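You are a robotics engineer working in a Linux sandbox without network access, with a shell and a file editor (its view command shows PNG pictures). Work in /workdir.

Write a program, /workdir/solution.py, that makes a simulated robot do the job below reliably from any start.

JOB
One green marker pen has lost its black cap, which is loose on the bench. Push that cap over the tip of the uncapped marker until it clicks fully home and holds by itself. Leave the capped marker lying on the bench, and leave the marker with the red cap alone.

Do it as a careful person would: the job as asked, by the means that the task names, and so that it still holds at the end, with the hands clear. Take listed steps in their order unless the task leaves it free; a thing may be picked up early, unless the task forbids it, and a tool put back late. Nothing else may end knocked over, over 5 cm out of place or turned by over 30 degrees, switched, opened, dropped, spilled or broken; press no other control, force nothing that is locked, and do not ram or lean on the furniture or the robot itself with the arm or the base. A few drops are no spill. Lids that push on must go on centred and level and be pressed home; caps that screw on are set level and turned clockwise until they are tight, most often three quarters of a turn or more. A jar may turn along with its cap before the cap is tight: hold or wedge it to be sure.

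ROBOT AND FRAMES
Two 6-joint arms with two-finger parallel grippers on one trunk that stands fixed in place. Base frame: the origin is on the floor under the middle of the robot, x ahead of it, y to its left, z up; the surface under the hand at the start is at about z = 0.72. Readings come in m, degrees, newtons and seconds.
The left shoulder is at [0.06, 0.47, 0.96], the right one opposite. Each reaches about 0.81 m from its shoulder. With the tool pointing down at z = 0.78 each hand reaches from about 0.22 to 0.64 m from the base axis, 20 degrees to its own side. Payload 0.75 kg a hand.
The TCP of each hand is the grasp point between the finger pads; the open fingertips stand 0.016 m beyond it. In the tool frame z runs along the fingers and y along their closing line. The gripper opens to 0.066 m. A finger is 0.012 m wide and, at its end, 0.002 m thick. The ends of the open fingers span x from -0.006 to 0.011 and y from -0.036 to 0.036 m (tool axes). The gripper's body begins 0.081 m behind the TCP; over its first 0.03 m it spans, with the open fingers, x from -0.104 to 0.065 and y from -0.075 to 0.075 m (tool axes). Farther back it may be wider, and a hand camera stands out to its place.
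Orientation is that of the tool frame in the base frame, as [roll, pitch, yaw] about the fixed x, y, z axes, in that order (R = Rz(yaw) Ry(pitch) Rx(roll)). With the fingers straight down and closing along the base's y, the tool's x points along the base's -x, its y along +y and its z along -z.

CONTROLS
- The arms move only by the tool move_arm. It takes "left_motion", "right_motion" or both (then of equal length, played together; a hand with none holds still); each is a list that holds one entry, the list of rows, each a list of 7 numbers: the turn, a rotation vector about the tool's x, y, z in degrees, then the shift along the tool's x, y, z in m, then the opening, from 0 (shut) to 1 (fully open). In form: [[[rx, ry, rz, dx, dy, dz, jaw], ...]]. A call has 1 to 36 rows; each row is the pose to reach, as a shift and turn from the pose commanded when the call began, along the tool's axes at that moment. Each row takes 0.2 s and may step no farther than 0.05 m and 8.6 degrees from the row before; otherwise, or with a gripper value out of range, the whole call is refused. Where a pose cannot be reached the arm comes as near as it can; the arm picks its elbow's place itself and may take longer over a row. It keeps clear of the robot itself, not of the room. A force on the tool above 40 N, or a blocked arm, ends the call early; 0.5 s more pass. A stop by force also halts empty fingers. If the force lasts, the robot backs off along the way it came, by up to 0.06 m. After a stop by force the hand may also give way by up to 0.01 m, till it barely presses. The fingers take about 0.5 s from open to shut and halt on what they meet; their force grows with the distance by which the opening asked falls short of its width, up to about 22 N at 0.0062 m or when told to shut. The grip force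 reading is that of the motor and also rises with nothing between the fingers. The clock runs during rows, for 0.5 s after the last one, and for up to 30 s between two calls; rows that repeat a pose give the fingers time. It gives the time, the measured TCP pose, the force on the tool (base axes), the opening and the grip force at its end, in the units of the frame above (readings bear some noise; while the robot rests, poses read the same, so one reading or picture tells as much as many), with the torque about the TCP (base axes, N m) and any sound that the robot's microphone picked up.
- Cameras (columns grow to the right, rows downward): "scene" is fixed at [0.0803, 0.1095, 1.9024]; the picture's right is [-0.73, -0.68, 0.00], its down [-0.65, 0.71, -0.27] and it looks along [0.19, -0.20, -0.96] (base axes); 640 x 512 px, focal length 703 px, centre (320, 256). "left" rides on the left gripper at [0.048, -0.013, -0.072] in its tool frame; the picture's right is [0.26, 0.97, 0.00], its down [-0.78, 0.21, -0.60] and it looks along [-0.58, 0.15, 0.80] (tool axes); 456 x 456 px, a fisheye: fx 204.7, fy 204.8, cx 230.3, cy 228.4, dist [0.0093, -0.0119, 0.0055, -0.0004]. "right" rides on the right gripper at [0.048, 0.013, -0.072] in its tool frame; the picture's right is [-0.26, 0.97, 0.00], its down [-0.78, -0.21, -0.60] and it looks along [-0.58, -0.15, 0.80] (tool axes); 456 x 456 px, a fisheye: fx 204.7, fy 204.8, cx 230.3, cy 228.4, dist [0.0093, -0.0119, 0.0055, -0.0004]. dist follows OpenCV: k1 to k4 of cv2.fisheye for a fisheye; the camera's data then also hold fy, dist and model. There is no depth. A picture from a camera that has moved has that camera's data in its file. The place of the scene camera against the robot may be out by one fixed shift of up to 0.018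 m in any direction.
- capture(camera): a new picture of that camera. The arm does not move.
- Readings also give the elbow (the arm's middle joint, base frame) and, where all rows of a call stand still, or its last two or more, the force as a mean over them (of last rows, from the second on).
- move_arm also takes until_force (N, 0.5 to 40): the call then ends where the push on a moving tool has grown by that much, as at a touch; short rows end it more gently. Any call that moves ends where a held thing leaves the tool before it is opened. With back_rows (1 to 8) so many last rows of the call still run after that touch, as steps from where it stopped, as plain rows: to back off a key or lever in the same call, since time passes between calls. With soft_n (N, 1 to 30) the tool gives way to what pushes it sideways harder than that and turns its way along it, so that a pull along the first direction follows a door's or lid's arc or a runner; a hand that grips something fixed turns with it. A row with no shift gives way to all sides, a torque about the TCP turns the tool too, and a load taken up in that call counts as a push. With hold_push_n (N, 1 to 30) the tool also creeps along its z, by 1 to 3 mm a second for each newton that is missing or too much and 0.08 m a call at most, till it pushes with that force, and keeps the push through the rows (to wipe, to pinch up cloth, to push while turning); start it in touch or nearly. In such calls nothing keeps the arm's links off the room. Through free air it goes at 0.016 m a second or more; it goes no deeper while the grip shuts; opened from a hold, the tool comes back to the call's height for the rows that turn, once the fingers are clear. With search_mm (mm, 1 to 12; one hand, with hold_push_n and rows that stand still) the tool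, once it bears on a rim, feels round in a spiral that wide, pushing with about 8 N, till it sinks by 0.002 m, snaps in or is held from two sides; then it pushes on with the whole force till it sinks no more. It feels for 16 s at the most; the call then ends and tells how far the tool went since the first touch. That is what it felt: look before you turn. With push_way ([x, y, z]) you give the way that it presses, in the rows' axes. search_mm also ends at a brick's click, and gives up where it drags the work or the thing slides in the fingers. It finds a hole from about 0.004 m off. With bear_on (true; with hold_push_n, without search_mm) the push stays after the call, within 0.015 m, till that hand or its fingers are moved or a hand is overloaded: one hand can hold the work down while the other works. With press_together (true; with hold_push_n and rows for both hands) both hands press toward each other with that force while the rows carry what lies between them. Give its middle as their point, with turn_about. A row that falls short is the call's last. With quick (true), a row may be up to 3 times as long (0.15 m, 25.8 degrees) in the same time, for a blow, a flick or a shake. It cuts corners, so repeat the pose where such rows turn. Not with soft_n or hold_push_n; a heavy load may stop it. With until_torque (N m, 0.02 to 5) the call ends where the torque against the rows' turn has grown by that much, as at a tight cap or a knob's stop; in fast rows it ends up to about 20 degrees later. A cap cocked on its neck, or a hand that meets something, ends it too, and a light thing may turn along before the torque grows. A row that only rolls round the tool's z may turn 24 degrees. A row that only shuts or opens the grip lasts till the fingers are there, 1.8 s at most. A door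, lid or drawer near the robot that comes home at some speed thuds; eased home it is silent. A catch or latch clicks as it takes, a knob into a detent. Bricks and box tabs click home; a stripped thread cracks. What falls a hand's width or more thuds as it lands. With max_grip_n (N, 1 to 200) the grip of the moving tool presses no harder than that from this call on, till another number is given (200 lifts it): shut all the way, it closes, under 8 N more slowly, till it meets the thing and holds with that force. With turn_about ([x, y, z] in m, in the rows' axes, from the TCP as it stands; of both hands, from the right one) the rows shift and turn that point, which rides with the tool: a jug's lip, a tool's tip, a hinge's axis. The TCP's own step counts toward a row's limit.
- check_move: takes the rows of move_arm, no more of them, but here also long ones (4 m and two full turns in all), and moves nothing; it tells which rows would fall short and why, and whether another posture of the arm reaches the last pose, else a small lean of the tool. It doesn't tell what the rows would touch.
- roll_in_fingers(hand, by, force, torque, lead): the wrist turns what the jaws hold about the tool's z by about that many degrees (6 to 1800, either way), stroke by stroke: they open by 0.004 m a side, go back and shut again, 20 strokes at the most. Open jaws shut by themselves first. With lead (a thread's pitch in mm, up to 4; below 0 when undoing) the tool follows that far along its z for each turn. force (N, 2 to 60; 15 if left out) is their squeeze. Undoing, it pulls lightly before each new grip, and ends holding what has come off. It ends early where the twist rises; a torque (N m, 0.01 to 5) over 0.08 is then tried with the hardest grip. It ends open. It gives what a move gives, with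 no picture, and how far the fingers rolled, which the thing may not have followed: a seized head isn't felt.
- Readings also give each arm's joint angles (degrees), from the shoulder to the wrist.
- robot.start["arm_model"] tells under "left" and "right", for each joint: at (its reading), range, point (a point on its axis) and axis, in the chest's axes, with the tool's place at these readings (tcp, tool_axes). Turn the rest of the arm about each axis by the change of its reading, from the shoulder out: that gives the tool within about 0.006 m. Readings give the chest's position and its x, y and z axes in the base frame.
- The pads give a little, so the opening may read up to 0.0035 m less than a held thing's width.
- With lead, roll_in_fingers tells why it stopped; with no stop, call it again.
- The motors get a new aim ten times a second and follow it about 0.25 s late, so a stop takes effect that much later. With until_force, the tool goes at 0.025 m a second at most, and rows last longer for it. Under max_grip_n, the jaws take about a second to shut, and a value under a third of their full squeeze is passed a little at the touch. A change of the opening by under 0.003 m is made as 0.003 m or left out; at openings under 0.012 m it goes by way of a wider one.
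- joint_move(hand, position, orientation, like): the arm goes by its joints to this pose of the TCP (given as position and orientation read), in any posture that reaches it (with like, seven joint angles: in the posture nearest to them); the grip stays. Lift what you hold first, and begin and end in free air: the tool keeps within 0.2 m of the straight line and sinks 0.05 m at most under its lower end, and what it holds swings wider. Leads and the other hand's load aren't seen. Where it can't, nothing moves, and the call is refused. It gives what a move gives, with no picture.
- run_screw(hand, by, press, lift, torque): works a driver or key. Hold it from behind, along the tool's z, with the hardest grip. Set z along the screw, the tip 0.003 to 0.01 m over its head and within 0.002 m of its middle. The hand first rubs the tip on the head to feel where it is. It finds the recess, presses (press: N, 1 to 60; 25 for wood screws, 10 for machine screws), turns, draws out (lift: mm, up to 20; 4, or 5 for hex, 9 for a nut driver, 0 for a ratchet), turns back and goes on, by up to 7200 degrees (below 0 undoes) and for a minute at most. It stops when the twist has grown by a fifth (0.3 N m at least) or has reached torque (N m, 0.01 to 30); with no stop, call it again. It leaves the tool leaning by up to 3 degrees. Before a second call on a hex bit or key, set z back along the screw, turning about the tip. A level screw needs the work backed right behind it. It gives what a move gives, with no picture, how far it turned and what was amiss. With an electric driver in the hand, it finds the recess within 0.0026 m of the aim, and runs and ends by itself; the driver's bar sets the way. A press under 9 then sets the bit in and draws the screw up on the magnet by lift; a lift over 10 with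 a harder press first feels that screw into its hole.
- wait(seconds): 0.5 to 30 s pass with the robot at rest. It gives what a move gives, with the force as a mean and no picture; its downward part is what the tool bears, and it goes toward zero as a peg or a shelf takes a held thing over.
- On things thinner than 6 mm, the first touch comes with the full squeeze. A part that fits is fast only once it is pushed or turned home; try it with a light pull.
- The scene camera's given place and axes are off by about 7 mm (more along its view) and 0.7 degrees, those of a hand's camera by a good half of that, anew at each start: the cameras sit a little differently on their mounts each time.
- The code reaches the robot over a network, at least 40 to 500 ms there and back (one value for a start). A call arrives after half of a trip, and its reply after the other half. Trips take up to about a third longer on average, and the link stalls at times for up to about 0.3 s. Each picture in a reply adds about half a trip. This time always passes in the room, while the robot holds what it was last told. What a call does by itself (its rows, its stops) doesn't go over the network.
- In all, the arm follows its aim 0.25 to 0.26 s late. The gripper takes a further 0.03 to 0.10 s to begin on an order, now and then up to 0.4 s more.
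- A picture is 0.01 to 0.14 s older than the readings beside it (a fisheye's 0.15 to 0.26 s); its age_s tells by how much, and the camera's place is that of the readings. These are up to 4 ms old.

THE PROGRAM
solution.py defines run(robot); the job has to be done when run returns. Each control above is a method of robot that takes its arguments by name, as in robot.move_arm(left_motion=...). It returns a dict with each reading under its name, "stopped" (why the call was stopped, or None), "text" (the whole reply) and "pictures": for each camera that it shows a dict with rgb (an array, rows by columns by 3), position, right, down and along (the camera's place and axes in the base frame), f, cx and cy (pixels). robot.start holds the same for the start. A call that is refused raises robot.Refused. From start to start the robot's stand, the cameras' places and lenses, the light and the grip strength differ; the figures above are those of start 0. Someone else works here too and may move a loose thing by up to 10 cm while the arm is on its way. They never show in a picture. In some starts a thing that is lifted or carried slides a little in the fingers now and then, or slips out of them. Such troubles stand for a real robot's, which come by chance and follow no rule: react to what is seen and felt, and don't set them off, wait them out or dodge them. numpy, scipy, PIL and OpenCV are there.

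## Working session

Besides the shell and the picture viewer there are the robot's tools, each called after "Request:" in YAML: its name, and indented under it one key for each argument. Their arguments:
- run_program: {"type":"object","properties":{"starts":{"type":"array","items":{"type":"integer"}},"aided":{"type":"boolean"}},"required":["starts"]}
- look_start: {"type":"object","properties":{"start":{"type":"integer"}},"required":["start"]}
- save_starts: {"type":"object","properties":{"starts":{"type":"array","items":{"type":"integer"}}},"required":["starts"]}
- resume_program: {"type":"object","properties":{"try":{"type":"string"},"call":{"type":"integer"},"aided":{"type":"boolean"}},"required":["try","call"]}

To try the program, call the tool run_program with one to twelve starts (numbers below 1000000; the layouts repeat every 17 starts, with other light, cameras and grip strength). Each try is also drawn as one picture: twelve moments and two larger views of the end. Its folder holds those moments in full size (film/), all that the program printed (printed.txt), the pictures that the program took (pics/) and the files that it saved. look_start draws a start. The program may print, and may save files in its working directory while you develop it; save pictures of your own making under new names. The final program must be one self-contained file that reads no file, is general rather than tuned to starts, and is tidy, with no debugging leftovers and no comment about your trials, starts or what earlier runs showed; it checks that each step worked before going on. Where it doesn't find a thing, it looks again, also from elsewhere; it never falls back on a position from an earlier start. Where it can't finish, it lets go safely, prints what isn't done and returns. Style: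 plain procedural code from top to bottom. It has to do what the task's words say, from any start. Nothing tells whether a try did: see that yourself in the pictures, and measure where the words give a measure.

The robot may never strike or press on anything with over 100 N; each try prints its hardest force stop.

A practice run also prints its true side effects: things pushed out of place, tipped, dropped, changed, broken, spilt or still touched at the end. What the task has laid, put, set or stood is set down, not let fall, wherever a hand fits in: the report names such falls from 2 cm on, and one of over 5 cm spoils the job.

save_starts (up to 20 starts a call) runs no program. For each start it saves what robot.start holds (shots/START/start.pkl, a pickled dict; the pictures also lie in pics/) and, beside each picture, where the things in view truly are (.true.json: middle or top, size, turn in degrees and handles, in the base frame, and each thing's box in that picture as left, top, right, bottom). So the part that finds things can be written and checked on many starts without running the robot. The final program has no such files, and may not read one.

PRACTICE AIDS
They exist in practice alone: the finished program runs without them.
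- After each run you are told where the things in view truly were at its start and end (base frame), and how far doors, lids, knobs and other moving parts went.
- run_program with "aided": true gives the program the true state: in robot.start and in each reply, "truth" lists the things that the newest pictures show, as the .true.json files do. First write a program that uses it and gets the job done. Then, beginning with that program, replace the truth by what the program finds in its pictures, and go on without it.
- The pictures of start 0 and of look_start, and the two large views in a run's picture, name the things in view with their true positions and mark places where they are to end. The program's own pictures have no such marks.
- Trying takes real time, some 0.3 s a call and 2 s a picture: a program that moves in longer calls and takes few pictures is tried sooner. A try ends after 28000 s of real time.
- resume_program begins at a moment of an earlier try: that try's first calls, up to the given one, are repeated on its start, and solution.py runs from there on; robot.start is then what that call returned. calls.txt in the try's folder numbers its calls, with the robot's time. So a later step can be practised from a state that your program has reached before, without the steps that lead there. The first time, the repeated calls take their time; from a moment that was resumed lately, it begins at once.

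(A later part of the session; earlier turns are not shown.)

```bash
cd /workdir; cat solution.py | sed -n 330,610p
```

```text
def find_edges(image, pixels, normals, span):
    """The falling edge nearest to each pixel along its normal, and a weight for its clearness."""
    steps = np.arange(-span - 1, span + 1.01, 0.25)
    values = sample(image, pixels[:, None] + steps[:, None] * normals[:, None])
    fall, steps, rows = values[:, :-8] - values[:, 8:], steps[4:-4], np.arange(len(pixels))
    peak = np.argmax(fall * np.exp(-0.5 * (steps / span) ** 2), 1).clip(2, len(steps) - 3)
    for _ in range(3):
        climb = np.argmax([fall[rows, peak + k] for k in (-1, 0, 1)], 0) - 1
        peak = (peak + climb).clip(2, len(steps) - 3)
    before, top, after = (fall[rows, peak + k] for k in (-2, 0, 2))
    fine = (0.25 * (before - after) / np.minimum(before - 2 * top + after, -1e-3)).clip(-0.25, 0.25)
    edges = pixels + (steps[peak] + fine)[:, None] * normals
    weights = ((edge_contrast(image, edges, normals, 1.5) - 0.04) / 0.16).clip(0, 1)
    return edges, weights * (top >= np.maximum(before, after))


def robust_step(slopes, errors, weights, scale, prior):
    """A least-squares step that discounts outliers; each unknown has a unit prior, now at prior."""
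    step = np.zeros(len(prior))
    weighted = slopes.T * weights
    for _ in range(6):
        step = -np.linalg.solve(weighted @ slopes + np.eye(len(prior)), weighted @ errors + prior)
        weighted = slopes.T * weights / (1 + ((errors + slopes @ step) / scale) ** 2)
    return step


def lens_offset(cameras, opening):
    """How far a hand camera sits from its given place, judged by the edges of the open fingers,
    which are as black as the cap. Also gives the share of the worse finger's edges that matched."""
    points, tangents = [], []
    for sign in (-1, 1):
        for corner, way, distances, sense in [
                ((0.0073, opening / 2 + 0.0024, 0.016), (0.2, 0.43, -1), range(2, 22, 2), 1),
                ((0.0073, opening / 2, 0.016), (-1, 0, 0), np.arange(1.5, 9), -1),
                ((-0.0023, opening / 2, 0.016), (-0.37, 0.103, -1), range(3, 30, 3), -1)]:
            corner, way = np.multiply([corner, way], [1, sign, 1])
            points += [corner + 1e-3 * distance * way for distance in distances]
            tangents += [way * sense * sign] * len(distances)
    camera, points = cameras[0], np.array(points)
    image = np.min([tone(each, 'cap') for each in cameras], 0)
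    along = project(camera, points + 1e-4 * np.array(tangents)) - project(camera, points)
    normals = unit(np.c_[along[:, 1], -along[:, 0]])
    offsets = 1e-3 * np.mgrid[-11:12, -11:12, -14:15:2].reshape(3, -1).T
    scores = edge_contrast(image, project(camera, points - offsets[:, None]), normals, 2.5)
    offset = offsets[np.argmax(scores.clip(-0.2, 0.5).mean(1))]
    for span in (4, 3, 2, 2):
        pixels = project(camera, points - offset)
        edges, weights = find_edges(image, pixels, normals, span)
        slopes = [((project(camera, points - offset - 1e-5 * axis) - pixels) * normals).sum(1) * 3e3
                  for axis in np.eye(3)]
        errors = ((pixels - edges) * normals).sum(1)
        offset = offset + 0.03 * robust_step(np.transpose(slopes), errors, weights, 0.3 * span, np.zeros(3))
    return offset, (weights * np.exp(-0.5 * errors ** 2)).reshape(2, -1).mean(1).min()


# ---------------------------------------------------------------- fitting outlines

def contour(part, eye):
    """Points where lines of sight from the eye graze the part, and the surface normals there."""
    steps = np.diff(PROFILE[part], axis=0)
    slants = np.arctan2(-steps[:, 1], steps[:, 0])
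    distance = max(np.hypot(eye[0], eye[1]), 1e-6)
    found = []
    for i, ((z, radius), (length, widening)) in enumerate(zip(PROFILE[part], steps)):
        if length > 0.001:
            count = int(np.ceil(length / 0.0025))
            for share in (np.arange(count) + 0.5) / count:
                at, wide = z + share * length, radius + share * widening
                cosine = (wide + (at - eye[2]) * np.tan(slants[i])) / distance
                if abs(cosine) < 1:
                    found += [(at, wide, sign * np.arccos(cosine), slants[i]) for sign in (-1, 1)]
        if i and slants[i] > slants[i - 1]:
            for angle in np.linspace(-np.pi, np.pi, int(radius * 3000), endpoint=False):
                slant = np.arctan((distance * np.cos(angle) - radius) / (z - eye[2] + 1e-9))
                if slants[i - 1] < slant < slants[i]:
                    found.append((z, radius, angle, slant))
    z, radius, angle, slant = np.reshape(found, (-1, 4)).T
    angle = angle + np.arctan2(eye[1], eye[0])
    radial = np.c_[np.cos(angle), np.sin(angle)]
    return np.c_[radial * radius[:, None], z], np.c_[radial * np.cos(slant)[:, None], np.sin(slant)]


def in_part(part, points):
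    z, radius = PROFILE[part].T
    radius = np.interp(points[..., 2], z + 1e-9 * np.arange(len(z)), radius, left=-1, right=-1)
    return np.hypot(points[..., 0], points[..., 1]) < radius


def in_fingers(opening, points):
    back = 0.016 - points[..., 2]
    out = np.abs(points[..., 1]) - opening / 2
    return ((back > -0.002) & (back < 0.1) & (np.abs(points[..., 0] - 0.0025) < 0.0068 + 0.37 * back)
            & (out > 0.1 * back - 0.002) & (out < 0.0044 + 0.5 * back))


def outline(camera, part, poses, hands):
    """The visible outline of one of the parts: its points, their pixels and outward normals."""
    pose = poses[part]
    eye = apply(inv(pose), camera['place'])
    points, normals = contour(part, eye)
    sight = points + 0.001 * normals - eye
    depth, sight = np.linalg.norm(sight, axis=1, keepdims=True), unit(sight)
    beyond = np.arange(-0.08, 0.08, 0.0015)
    probes = apply(pose, eye + (depth + beyond)[..., None] * sight[:, None])
    hidden = np.zeros(probes.shape[:2], bool)
    for name, other in poses.items():
        hidden |= in_part(name, apply(inv(other), probes)) & ((beyond < 0.003) | (name == part))
    for tool, opening in hands:
        # The black cap has no edge against a black finger behind it either.
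        hidden |= (in_fingers(opening, apply(inv(tool), probes)) & (depth + beyond > 0.02)
                   & ((beyond < 0.003) | (part == 'cap')))
    pixels = project(camera, apply(pose, points))
    along = project(camera, apply(pose, points + 1e-4 * np.cross(normals, sight))) - pixels
    outward = project(camera, apply(pose, points + 1e-4 * normals)) - pixels
    across = unit(np.c_[along[:, 1], -along[:, 0]])
    across *= np.sign((outward * across).sum(1, keepdims=True))
    shown = ~hidden.any(1) & in_view(camera, pixels)
    return points[shown], pixels[shown], across[shown]


def match_outline(view, image, span, coarse):
    """Pair outline points with edges: shifted all together if coarse, else one by one."""
    points, pixels, normals = outline(*view)
    if len(points) < 4:
        return points[:0], pixels[:0], normals[:0], np.zeros(0)
    if not coarse:
        edges, weights = find_edges(image, pixels, normals, span)
        return points, edges, normals, weights
    moves = np.mgrid[-1:1:41j, -1:1:41j, -1:1:5j].reshape(3, -1).T
    moved = pixels + span * moves[:, None, :2] + 0.1 * moves[:, None, 2:] * (pixels - pixels.mean(0))
    scores = edge_contrast(image, moved, normals, 2).clip(-0.15, 0.3).mean(1)
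    best = np.argmax(scores - moves ** 2 @ [0.03, 0.03, 0.01])
    return points, moved[best], normals, np.full(len(points), 0.3)


def fit(views_at, spread, spans):
    """Find the unknowns x for which the outlines of views_at(x) lie on edges.

    A view is (camera, part, poses of the parts, hands); spread is how well each unknown is known
    beforehand, and spans how many pixels each view may be off. Gives x and, for each view, the
    share of its outline that matched.
    """
    x = np.zeros(len(spread))
    images = [tone(*view[:2]) for view in views_at(x)]
    for span in (None, 5, 3, 2, 2, 2):
        matches = [match_outline(view, image, span or wide, span is None)
                   for view, image, wide in zip(views_at(x), images, spans)]
        errors = misfit(views_at(x), matches)
        slopes = np.transpose([(misfit(views_at(x + 1e-3 * axis), matches) - errors) * 1e3
                               for axis in np.diag(spread)])
        weights = np.concatenate([match[3] for match in matches])
        step = robust_step(slopes, errors, weights, 0.3 * span if span else 10, x / spread)
        x = x + step * spread
    matched = weights * np.exp(-0.5 * ((errors + slopes @ step) / 0.7) ** 2)
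    ends = np.cumsum([len(match[0]) for match in matches])[:-1]
    return x, [each.sum() / max(len(each), FEWEST[view[1]])
               for each, view in zip(np.split(matched, ends), views_at(x))]


def misfit(views, matches):
    """How far each matched outline point lies from its edge, in pixels."""
    errors = [((project(camera, apply(poses[part], points)) - edges) * normals).sum(1)
              for (camera, part, poses, _), (points, edges, normals, _) in zip(views, matches)]
    return np.concatenate(errors)


def parts_of(thing, pose):
    return {'marker': pose, 'cap': pose @ FLIP} if thing == 'capped' else {thing: pose}


def locate(camera, thing, guess, hands, doubt=0.012, spread=(0.01, 0.01, 0.01, 0.08, 0.08)):
    """Refine the pose of the marker, the cap or the capped marker in one picture, and score it."""
    def views_at(x):
        poses = parts_of(thing, nudged(guess, x[:5]))
        if 'cap' in poses:
            # The cap's clip widens its outline more or less, as the cap happens to be rolled.
            poses['cap'] = poses['cap'] @ np.diag([1.02 + x[5], 1.02 + x[5], 1, 1])
        return [(camera, part, poses, hands) for part in poses]

    span = doubt * camera['focal'][0] / np.linalg.norm(guess[:3, 3] - camera['place'])
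    spread = np.r_[spread, 0.03]
    x, shares = fit(views_at, spread, [span, span])
    return nudged(guess, x[:5]), np.mean(shares) - 0.01 * np.sum((x / spread) ** 2)


# ---------------------------------------------------------------- searching the bench

def streaks(camera, part, lengths, hands):
    """The likeliest places, with directions, of a bar of the part's tone and width on the bench."""
    size, middle = 0.002, np.array([0.38, 0, BENCH + 0.012])
    across, along = size * np.mgrid[-250:250, -250:250][..., None]
    flat = project(camera, middle + along * heading(0) + across * heading(90))
    image = tone(camera, part)
    top = np.where(in_view(camera, flat), sample(image, flat), image.max())
    found = []
    for angle in range(0, 180, 10):
        grid = along * heading(angle) + across * heading(angle + 90)
        turned = sample(top, grid[..., :2] / size + 250)
        patch = cv2.blur(turned, (7, 7))
        for length in lengths:
            cells = round(length / size)
            bar = cv2.blur(turned, (cells, 7))
            around = [np.roll(bar, step, 0) for step in (-11, 11)]
            around += [np.roll(patch, step * (cells // 2 + 10), 1) for step in (-1, 1)]
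            score = contrast(bar, np.max(around, 0)) * (np.abs(grid) < [0.2, 0.42, 1]).all(-1)
            peaks = (score > 0.12) & (score == cv2.dilate(score, np.ones((15, 15))))
            found += [(value, middle + point, angle) for value, point in zip(score[peaks], grid[peaks])]
    best = []
    for _, point, angle in sorted(found, key=lambda each: -each[0]):
        if len(best) < 3 and all(np.linalg.norm(point - other) > 0.04 for other, _ in best):
            sight = np.linspace(point, camera['place'], 400)
            if not any(in_fingers(opening, apply(inv(tool), sight)).any() for tool, opening in hands):
                best.append((point, heading(angle)))
    return best


def guesses(camera, thing, hands):
    """The ways in which the thing could rest on the bench so as to explain this picture."""
    part, length, ahead = {'marker': ('marker', 0.1, 0.037), 'capped': ('marker', 0.1, 0.046),
                           'cap': ('cap', 0.046, 0.024)}[thing]
    poses = [frame(middle + sign * ahead * way - 0.002 * UP, sign * way, UP)
             for middle, way in streaks(camera, part, [length], hands) for sign in (-1, 1)]
    if thing == 'cap':
        for middle, way in streaks(camera, part, [0.018, 0.038, 0.058], hands):
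            sight = camera['place'] - middle
            poses.append(frame(middle + sight * 0.012 / sight[2] - 0.024 * UP, -UP, way))
    return poses


def strip(camera, pose, places, offsets):
    """Pixels at these places along a part's axis, each with these offsets across the line of sight."""
    across = unit(np.cross(pose[:3, 2], pose[:3, 3] - camera['place']))
    return project(camera, apply(pose, np.outer(places, UP))[:, None] + np.outer(offsets, across))


def has_colours(camera, thing, pose):
    """Whether the thing stands out in its own tone from end to end, with nothing red on or by it."""
    for part, places in SPOTS[thing].items():
        pixels = strip(camera, parts_of(thing, pose)[part], places, [-0.004, 0, 0.004, -0.02, 0.02])
        values = sample(tone(camera, part), pixels)
        contrasts = contrast(values[:, :3].max(1, keepdims=True), values[:, 3:])
        if not in_view(camera, pixels).all() or min(*contrasts.mean(0), *contrasts.mean(1)) < 0.15:
            return False
    ends = (-0.06, 0.015) if thing == 'cap' else (-0.12, 0.05)
    pixels = strip(camera, pose, np.arange(*ends, 0.005), np.linspace(-0.018, 0.018, 7))
    red, green, blue = sample(camera['rgb'].astype(np.float32), pixels).T
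    return np.sum(contrast(red, green) - contrast(green, blue) > 0.25) < 6


def nib_contrast(camera, pose):
    """How clearly a thin dark nib shows at the front of a marker at this pose."""
    pixels = strip(camera, pose, np.arange(0.018, 0.037, 0.002), [-0.001, 0, 0.001, -0.005, 0.005])
    values = sample(tone(camera, 'cap'), pixels)
    return np.clip(max(contrast(values[:, :3].max(1), values[:, 3:].max(1))), 0, 0.4)


def survey(cameras, thing, hands):
    """Poses of the thing on the bench, best first, from the scene camera and a hand camera."""
    results = []
    for guess in [pose for camera in cameras for pose in guesses(camera, thing, hands)]:
        total, best = 0, None
        for camera, weight, sight in zip(cameras, (1, 2), (np.inf, 0.38)):
            if np.linalg.norm(guess[:3, 3] - camera['place']) > sight:
                continue
            pose, score = locate(camera, thing, guess, hands, 0.025)
            if score > GOOD_FIT and has_colours(camera, thing, pose):
                total += weight * (score + (nib_contrast(camera, pose) if thing == 'marker' else 0))
                best = pose
            else:
                total += weight * max(score, 0) / 2
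        if best is not None:
            results.append((total, best))
    return sorted(results, key=lambda each: -each[0])

# ---------------------------------------------------------------- looking

def look(rig, name):
    camera = make_camera(rig['robot'].capture(camera=name)['pictures'][name])
    if name in SIDES:
```

```bash
cd /workdir; cat solution.py | sed -n 606,1020p
```

```text
# ---------------------------------------------------------------- looking

def look(rig, name):
    camera = make_camera(rig['robot'].capture(camera=name)['pictures'][name])
    if name in SIDES:
        camera['place'] += rig[name]['pose'][:3, :3] @ rig[name]['lens']
    return camera


def hands_of(rig):
    return [(rig[side]['pose'], rig[side]['opening']) for side in SIDES]


def lookout(side, spot):
    return frame([spot[0], OUTWARD[side] * spot[1], BENCH + 0.18], -UP, heading(180))


def calibrate(rig, side):
    """Find where the hand's camera really sits, from its open fingers before several backgrounds."""
    arm = rig[side]
    cameras, fits = [make_camera(rig['robot'].start['pictures'][side])], []
    for spot in LOOKOUTS:
        if fits:
            reach(rig, side, lookout(side, spot), tries=1)
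        cameras.insert(0, seen_from(arm['pose'], look(rig, side)))
        fits.append(lens_offset(cameras, arm['opening']))
        if fits[-1][1] > 0.7:
            break
    offset, share = max(fits, key=lambda each: each[1])
    if share < FAIR_FIT:
        raise Trouble(f'the {side} camera does not show its fingers')
    arm['lens'] = arm['lens'] + offset
    make_room(rig)


def find(rig, side, thing):
    """The pose of a thing on the bench, looked for from here and then from other places."""
    for spot in [None] + LOOKOUTS:
        if spot:
            reach(rig, side, lookout(side, spot), tries=1)
        found = survey([look(rig, 'scene'), look(rig, side)], thing, hands_of(rig))
        if found:
            return found[0][1]
    raise Trouble(f'the {thing} is nowhere to be seen')


def check_grip(rig, side, thing):
    """Measure how the thing sits between the fingers, since it may have slid."""
    arm = rig[side]
    camera = seen_from(arm['pose'], look(rig, side))
    fits = [locate(camera, thing, nudged(arm['grip'], [0, 0, slide, 0, tilt]), [(ORIGIN, arm['opening'])],
                   0.004, (0.005, 0.001, 0.006, 0.015, 0.12))
            for slide in (0, -0.012, 0.012) for tilt in (0, -0.25, 0.25)]
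    grip, score = max(fits, key=lambda each: each[1])
    if fits[0][1] > score - 0.03:
        grip, score = fits[0]
    if score > GOOD_FIT:
        arm['grip'] = grip


# ---------------------------------------------------------------- taking and laying down

def grip_of(angle, depth, ahead):
    """A part's pose in the tool: its axis leans by angle toward the camera and crosses the
    fingers at depth, and its origin lies ahead of that point."""
    way = np.array([np.sin(np.radians(angle)), 0, np.cos(np.radians(angle))])
    return frame([0.0025, 0, depth] + ahead * way, way, -UP)


def stands(place):
    return place[2, 2] < -0.7


def points_ahead(grip):
    return grip[2, 2] > 0.17


def can_reach(arm, tool, margin):
    return all(posture(arm, shifted(tool, height * UP), margin) is not None for height in (0, 0.08))


def within_reach(arm, place, grip):
    """The place, moved toward the shoulder as far as is needed to get there with this grip."""
    for _ in range(12):
        if can_reach(arm, place @ inv(grip), 3):
            break
        place = shifted(place, 0.012 * unit((arm['points'][0] - place[:3, 3]) * [0.3, 1, 0]))
    return place


def plan_grip(rig, side, place, suits):
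    """A grip within reach, one that suits if there is any, and the way that the part's x then points."""
    if stands(place):
        choices = [(grip_of(25, 0.016, 0.022), heading(angle)) for angle in (-90, -135, 180, -45)]
    else:
        leans, ahead = ([70, 76], 0.032) if side == 'left' else ([62], 0.025)
        choices = [(grip_of(angle, 0.01, ahead), UP) for angle in leans + [90, -90, -110]]
    for grip, top in sorted(choices, key=lambda choice: not suits(choice[0])):
        if can_reach(rig[side], frame(place[:3, 3], place[:3, 2], top) @ inv(grip), 6):
            return grip, top
    raise Trouble(f'the {PART[side]} lies out of reach')


def hover(rig, side, thing, suits):
    """Go over the thing till a look from there agrees on where and how it rests."""
    place = find(rig, side, thing)
    for _ in range(4):
        grip, top = plan_grip(rig, side, place, suits)
        reach(rig, side, shifted(frame(place[:3, 3], place[:3, 2], top) @ inv(grip), 0.08 * UP), tries=1)
        expected, place = place, find(rig, side, thing)
        if apart(expected, place)[0] < 0.04 and expected[:3, 2] @ place[:3, 2] > 0.9:
            return place, grip, top
    raise Trouble(f'the {PART[side]} is not where it seemed to be')


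def take(rig, side, thing, suits):
    """Take the thing off the bench, steering by the hand's camera, and lift it a little."""
    arm = rig[side]
    place, grip, top = hover(rig, side, thing, suits)
    arm['jaw'] = 1.0 if stands(place) else 0.7
    floor = 0
    for height in (0.04, 0.014, 0, 0, 0):
        tool = frame(place[:3, 3], place[:3, 2], top) @ inv(grip)
        tool[2, 3] = max(tool[2, 3] + height, floor)
        reach(rig, side, tool, pace=0.008, within=0.002)
        if arm['bears']:
            ease_off(rig, side, tool)
            floor = arm['pose'][2, 3] + 0.002
        level = frame(place[:3, 3], -UP if stands(place) else place[:3, 2] * [1, 1, 0], top)
        camera = look(rig, side)
        place, score = locate(camera, thing, level, hands_of(rig))
        if thing == 'cap' and not stands(place):
            # From afar the two ends of a lying cap are easily confused.
            reverse = shifted(FLIP, PROFILE['cap'][0, 0] * UP)
            other = locate(camera, thing, level @ reverse, hands_of(rig))
            if other[1] > score + 0.1:
                (place, score), grip = other, grip @ reverse
        if score < FAIR_FIT:
            raise Trouble(f'the {PART[side]} is no longer under the hand')
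        pinch = inv(grip)[2, 3] * UP
        error = np.abs(apply(inv(arm['pose'] @ grip) @ place, pinch) - pinch)
        if (error < [0.0025, 0.0018, 0.003]).all():
            break
    if error.max() > 0.006:
        raise Trouble(f'the {PART[side]} is not between the fingers')
    set_jaw(rig, side, 0.0)
    if not 0.015 < arm['opening'] < 0.028:
        raise Trouble(f'the fingers missed the {PART[side]}')
    arm['grip'] = grip
    check_grip(rig, side, thing)
    arm['taken'] = arm['pose'] @ arm['grip']
    if arm['home'] is None:
        arm['home'] = arm['taken']
    reach(rig, side, shifted(arm['pose'], 0.025 * UP), pace=0.008, tries=1)


def lay(rig, side, thing, place):
    """Set the held thing down at this pose, or as near as the arm gets, let go and rise."""
    arm = rig[side]
    for height, pace in ((0.022, 0.015), (0.008, 0.004), (-0.003, 0.002)):
        place = within_reach(arm, place, arm['grip'])
        tool = shifted(place, height * UP) @ inv(arm['grip'])
        reach(rig, side, tool, pace, tries=1)
        if height > 0:
            check_grip(rig, side, thing)
    ease_off(rig, side, tool)
    arm['grip'] = None
    set_jaw(rig, side, 0.65)
    reach(rig, side, shifted(arm['pose'], 0.07 * UP), pace=0.008, tries=1)


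def fetch(rig, side, thing, suits):
    """Get the thing into the fingers, in a grip that suits what comes next."""
    arm = rig[side]
    for _ in range(3):
        if arm['grip'] is None:
            take(rig, side, thing, suits)
        if suits(arm['grip']):
            return
        # From an awkward grip it is laid where the wrist turns freely, and taken anew.
        spot = [0.33, 0.22 * OUTWARD[side], arm['taken'][2, 3]]
        lay(rig, side, thing, frame(spot, heading(90 * OUTWARD[side]), UP))
    raise Trouble(f'the {PART[side]} cannot be gripped the right way round')


# ---------------------------------------------------------------- joining

def meeting(rig):
    """Where the marker is held for capping: low in front of the robot, nib toward the right hand."""
    grip = rig['right']['grip']
    way = heading(-62) + 0.27 * UP if grip is None or grip[2, 2] > 0.7 else heading(-48) + 0.05 * UP
    return nudged(frame([0.335, 0, BENCH + 0.059], way, UP), [0, 0, 0, 0, 0, -0.7])


def facing(marker, gap):
    """The cap's pose in line with the marker, its mouth this far from the shoulder."""
    return nudged(marker, [0, 0, gap, 0, 0, np.pi / 2]) @ FLIP


def make_room(rig):
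    """Part the hands and bring each to its own side, an empty one open and raised."""
    if rig['mated']:
        if rig['right']['grip'] is None or rig['latched']:
            rig['right']['grip'] = None
            set_jaw(rig, 'right', 1.0)
        reach(rig, 'right', shifted(rig['right']['pose'], 0.06 * rig['axis']), pace=0.006, tries=1)
        rig['mated'] = False
    for side in ('right', 'left'):
        arm = rig[side]
        if arm['grip'] is None:
            set_jaw(rig, side, max(arm['jaw'], 0.65))
            if arm['pose'][2, 3] < BENCH + 0.08:
                reach(rig, side, shifted(arm['pose'], 0.06 * UP), pace=0.01, tries=1)
            arm['jaw'] = 1.0
            if apart(arm['pose'], lookout(side, LOOKOUTS[0]))[0] > 0.03:
                reach(rig, side, lookout(side, LOOKOUTS[0]), tries=1)
        elif not rig['latched'] and points_ahead(arm['grip']):
            park(rig, side)


def park(rig, side):
    pose = meeting(rig) if side == 'left' else facing(meeting(rig), 0)
    reach(rig, side, shifted(pose, [0, 0.2 * OUTWARD[side], 0]) @ inv(rig[side]['grip']), tries=1)


def fit_pair(rig, cameras, link, spans):
    """Fit the parts in the hand cameras, from link, a guess at the right tool's pose in the left.

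    spans names the (hand, part) views to use. Gives both grips, the link and each view's share.
    """
    left, right = rig['left'], rig['right']

    def poses_at(x):
        moved = nudged(link @ right['grip'], x[10:]) @ inv(right['grip'])
        return nudged(left['grip'], x[:5]), nudged(right['grip'], x[5:10]), moved

    def views_at(x):
        marker, cap, moved = poses_at(x)
        poses = {'marker': marker, 'cap': moved @ cap}
        hands = [(ORIGIN, left['opening']), (moved, right['opening'])]
        placed = {'left': cameras['left'], 'right': seen_from(inv(moved), cameras['right'])}
        return [(placed[side], part, poses, hands) for side, part in spans]

    spread = np.array([0.002, 0.001, 0.002, 0.015, 0.05] * 2 + [0.008] * 3 + [0.07] * 3)
    x, shares = fit(views_at, spread, spans.values())
    return *poses_at(x), shares


def merit(pair):
    """How well each camera shows the other hand's part in a fit; the marker is the plainer to see."""
    shares = pair[3]
    return 2 * shares[2] + shares[3]


def search_pair(rig, cameras, link, spans, shifts):
    """The best fit of the pair when the marker is sought at these shifts and at several tilts."""
    pivot, rough = rig['left']['grip'], []
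    for shift in shifts:
        for tilts in 0.18 * np.mgrid[-1:2, -1:2].reshape(2, -1).T:
            guess = nudged(pivot, [*shift, *tilts]) @ inv(pivot) @ link
            rough.append(fit_pair(rig, cameras, guess, {('right', 'marker'): 60}))
    rough.sort(key=lambda each: -each[3][0])
    return max((fit_pair(rig, cameras, each[2], spans) for each in rough[:2 + len(shifts)]), key=merit)


def measure_pair(rig, bias):
    """Measure both grips and the pose bias by which the readings misplace one hand against the other.

    Gives the new bias and the cap's offset from the marker's shoulder.
    """
    cameras = {side: seen_from(rig[side]['pose'], look(rig, side)) for side in SIDES}
    read = inv(rig['left']['pose']) @ rig['right']['pose']
    spans = {('left', 'marker'): 6, ('right', 'cap'): 6, ('right', 'marker'): 10, ('left', 'cap'): 10}
    best = fit_pair(rig, cameras, read @ bias, spans)
    if min(best[3]) < 0.6:
        best = max(best, search_pair(rig, cameras, read @ bias, spans, [np.zeros(3)]), key=merit)
    if merit(best) < 1.75:
        around = [0.05 * heading(angle) for angle in range(0, 360, 60)]
        best = max(best, search_pair(rig, cameras, read @ bias, spans, around), key=merit)
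    marker, cap, link, shares = best
    if min(shares[0], max(shares[2:])) < 0.45:
        raise Trouble('the marker and the cap cannot be made out together')
    rig['left']['grip'], rig['right']['grip'] = marker, cap
    return inv(read) @ link, inv(facing(marker, 0) @ FLIP) @ link @ cap @ FLIP


def bring_cap(rig, bias, gap, tries):
    left, right = rig['left'], rig['right']
    goal = left['pose'] @ facing(left['grip'], gap) @ inv(right['grip']) @ inv(bias)
    reach(rig, 'right', goal, pace=0.004, within=0.0012, tries=tries)


def cap_depth(rig):
    """How far the cap's mouth is from the shoulder by the readings, apart from their bias."""
    marker, cap = (rig[side]['pose'] @ rig[side]['grip'] for side in SIDES)
    return (inv(marker) @ cap)[2, 3]


def push(rig, force, rows):
    """Press the cap onto the marker with this force, or pull at it if the force is negative."""
    way = -np.sign(force) * rig['axis'] @ rig['right']['pose'][:3, :3]
    rig['right']['lag'] = np.zeros(6)
    play(rig, 'right', [ORIGIN] * rows, hold_push_n=abs(force), push_way=way.tolist())


def line_up(rig):
    """Hold the cap in front of the nib and slide it on, steering by both hand cameras."""
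    for side, gap in (('left', None), ('right', 0.06)):
        for _ in range(2):
            pose = meeting(rig) if gap is None else facing(meeting(rig), gap)
            reach(rig, side, pose @ inv(rig[side]['grip']))
            before = rig[side]['grip']
            check_grip(rig, side, PART[side])
            if apart(before, rig[side]['grip'])[1] < 6:
                break
    rig['mated'], rig['axis'] = True, meeting(rig)[:3, 2]
    bias, offset = measure_pair(rig, ORIGIN)
    for gap, allowed in ((0.042, 0.004), (0.034, 0.002), (0.024, 0.002), (0.015, 0.002)):
        for _ in range(4):
            bring_cap(rig, bias, gap, 2)
            bias, offset = measure_pair(rig, bias)
            if np.hypot(*offset[:2, 3]) < allowed and np.hypot(*offset[:2, 2]) < 0.06:
                break
        else:
            raise Trouble('the cap does not line up with the marker')
        rig['axis'] = (rig['left']['pose'] @ rig['left']['grip'])[:3, 2]
    if offset[2, 3] > 0.021:
        raise Trouble('the cap does not go over the tip')
    for gap in (0.007, 0.0):
        bring_cap(rig, bias, gap, 1)


def press_home(rig):
    """Press till the cap snaps in, then make sure that it holds against a light pull."""
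    for force in (14, 20):
        push(rig, force, 10)
        if rig['latched']:
            break
    else:
        raise Trouble('the cap does not click')
    depth = cap_depth(rig)
    push(rig, -6, 4)
    if not rig['latched'] or cap_depth(rig) - depth > 0.003:
        rig['latched'] = False
        raise Trouble('the cap does not hold')


# ---------------------------------------------------------------- the job

def cap_marker(rig):
    """Take both parts, join them, and leave the capped marker in the left hand."""
    fetch(rig, 'right', 'cap', points_ahead)
    park(rig, 'right')
    fetch(rig, 'left', 'marker', points_ahead)
    line_up(rig)
    press_home(rig)
    make_room(rig)


def put_back(rig):
    """Lay the capped marker where it came from, and see that it lies there with its cap on."""
    arm, home = rig['left'], rig['left']['home']
    if arm['grip'] is None:
        place = find(rig, 'left', 'capped')
        if apart(place, home)[0] < 0.04 and place[:3, 2] @ home[:3, 2] > 0.93:
            return
    fetch(rig, 'left', 'capped', lambda grip: apart(within_reach(arm, home, grip), home)[0] < 0.03)
    lay(rig, 'left', 'capped', home)
    find(rig, 'left', 'capped')


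def let_go(rig):
    """Set down whatever is still held and bring the hands clear."""
    things = {'right': 'cap', 'left': 'capped' if rig['latched'] else 'marker'}
    for _ in range(3):
        try:
            make_room(rig)
            for side, thing in things.items():
                if rig[side]['grip'] is not None:
                    lay(rig, side, thing, rig[side]['taken'])
                    make_room(rig)
            return
        except Trouble as trouble:
            print(f'While letting go: {trouble}.')


def run(robot):
    """Do the job; after any trouble, clear the hands and go on from what is still held."""
    # mated: the right hand is at the marker's tip. latched: the cap has snapped in.
    rig = {'robot': robot, 'calibrated': False, 'mated': False, 'latched': False}
    rig.update({side: make_arm(robot.start, side) for side in SIDES})
    take_readings(rig, robot.start)
    for attempt in range(1, ATTEMPTS + 1):
        try:
            make_room(rig)
            if not rig['calibrated']:
                for side in SIDES:
                    calibrate(rig, side)
                rig['calibrated'] = True
            if not rig['latched']:
                cap_marker(rig)
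            put_back(rig)
            make_room(rig)
            print('The cap is on and the marker lies on the bench.')
            return
        except Trouble as trouble:
            print(f'Trouble: {trouble}.')
        if attempt % 3 == 0:
            let_go(rig)
    print('Not done: ' + ('the capped marker was not seen back in its place.' if rig['latched']
                          else 'the cap is not on the marker.'))
```

```bash
cd /workdir; awk 'length>108' solution.py | wc -l; grep -n -i -E "open\(|pickle|truth|imwrite|debug|TODO|import " solution.py; python -m pyflakes solution.py 2>&1 | head; cp solution.py dev/final_candidate_1.py; ls runs | tail -3
```

```text
0
10:import cv2
11:import numpy as np
12:from scipy.spatial.transform import Rotation
python3.13: No module named pyflakes
027_start428
027_start431
027_start434
```

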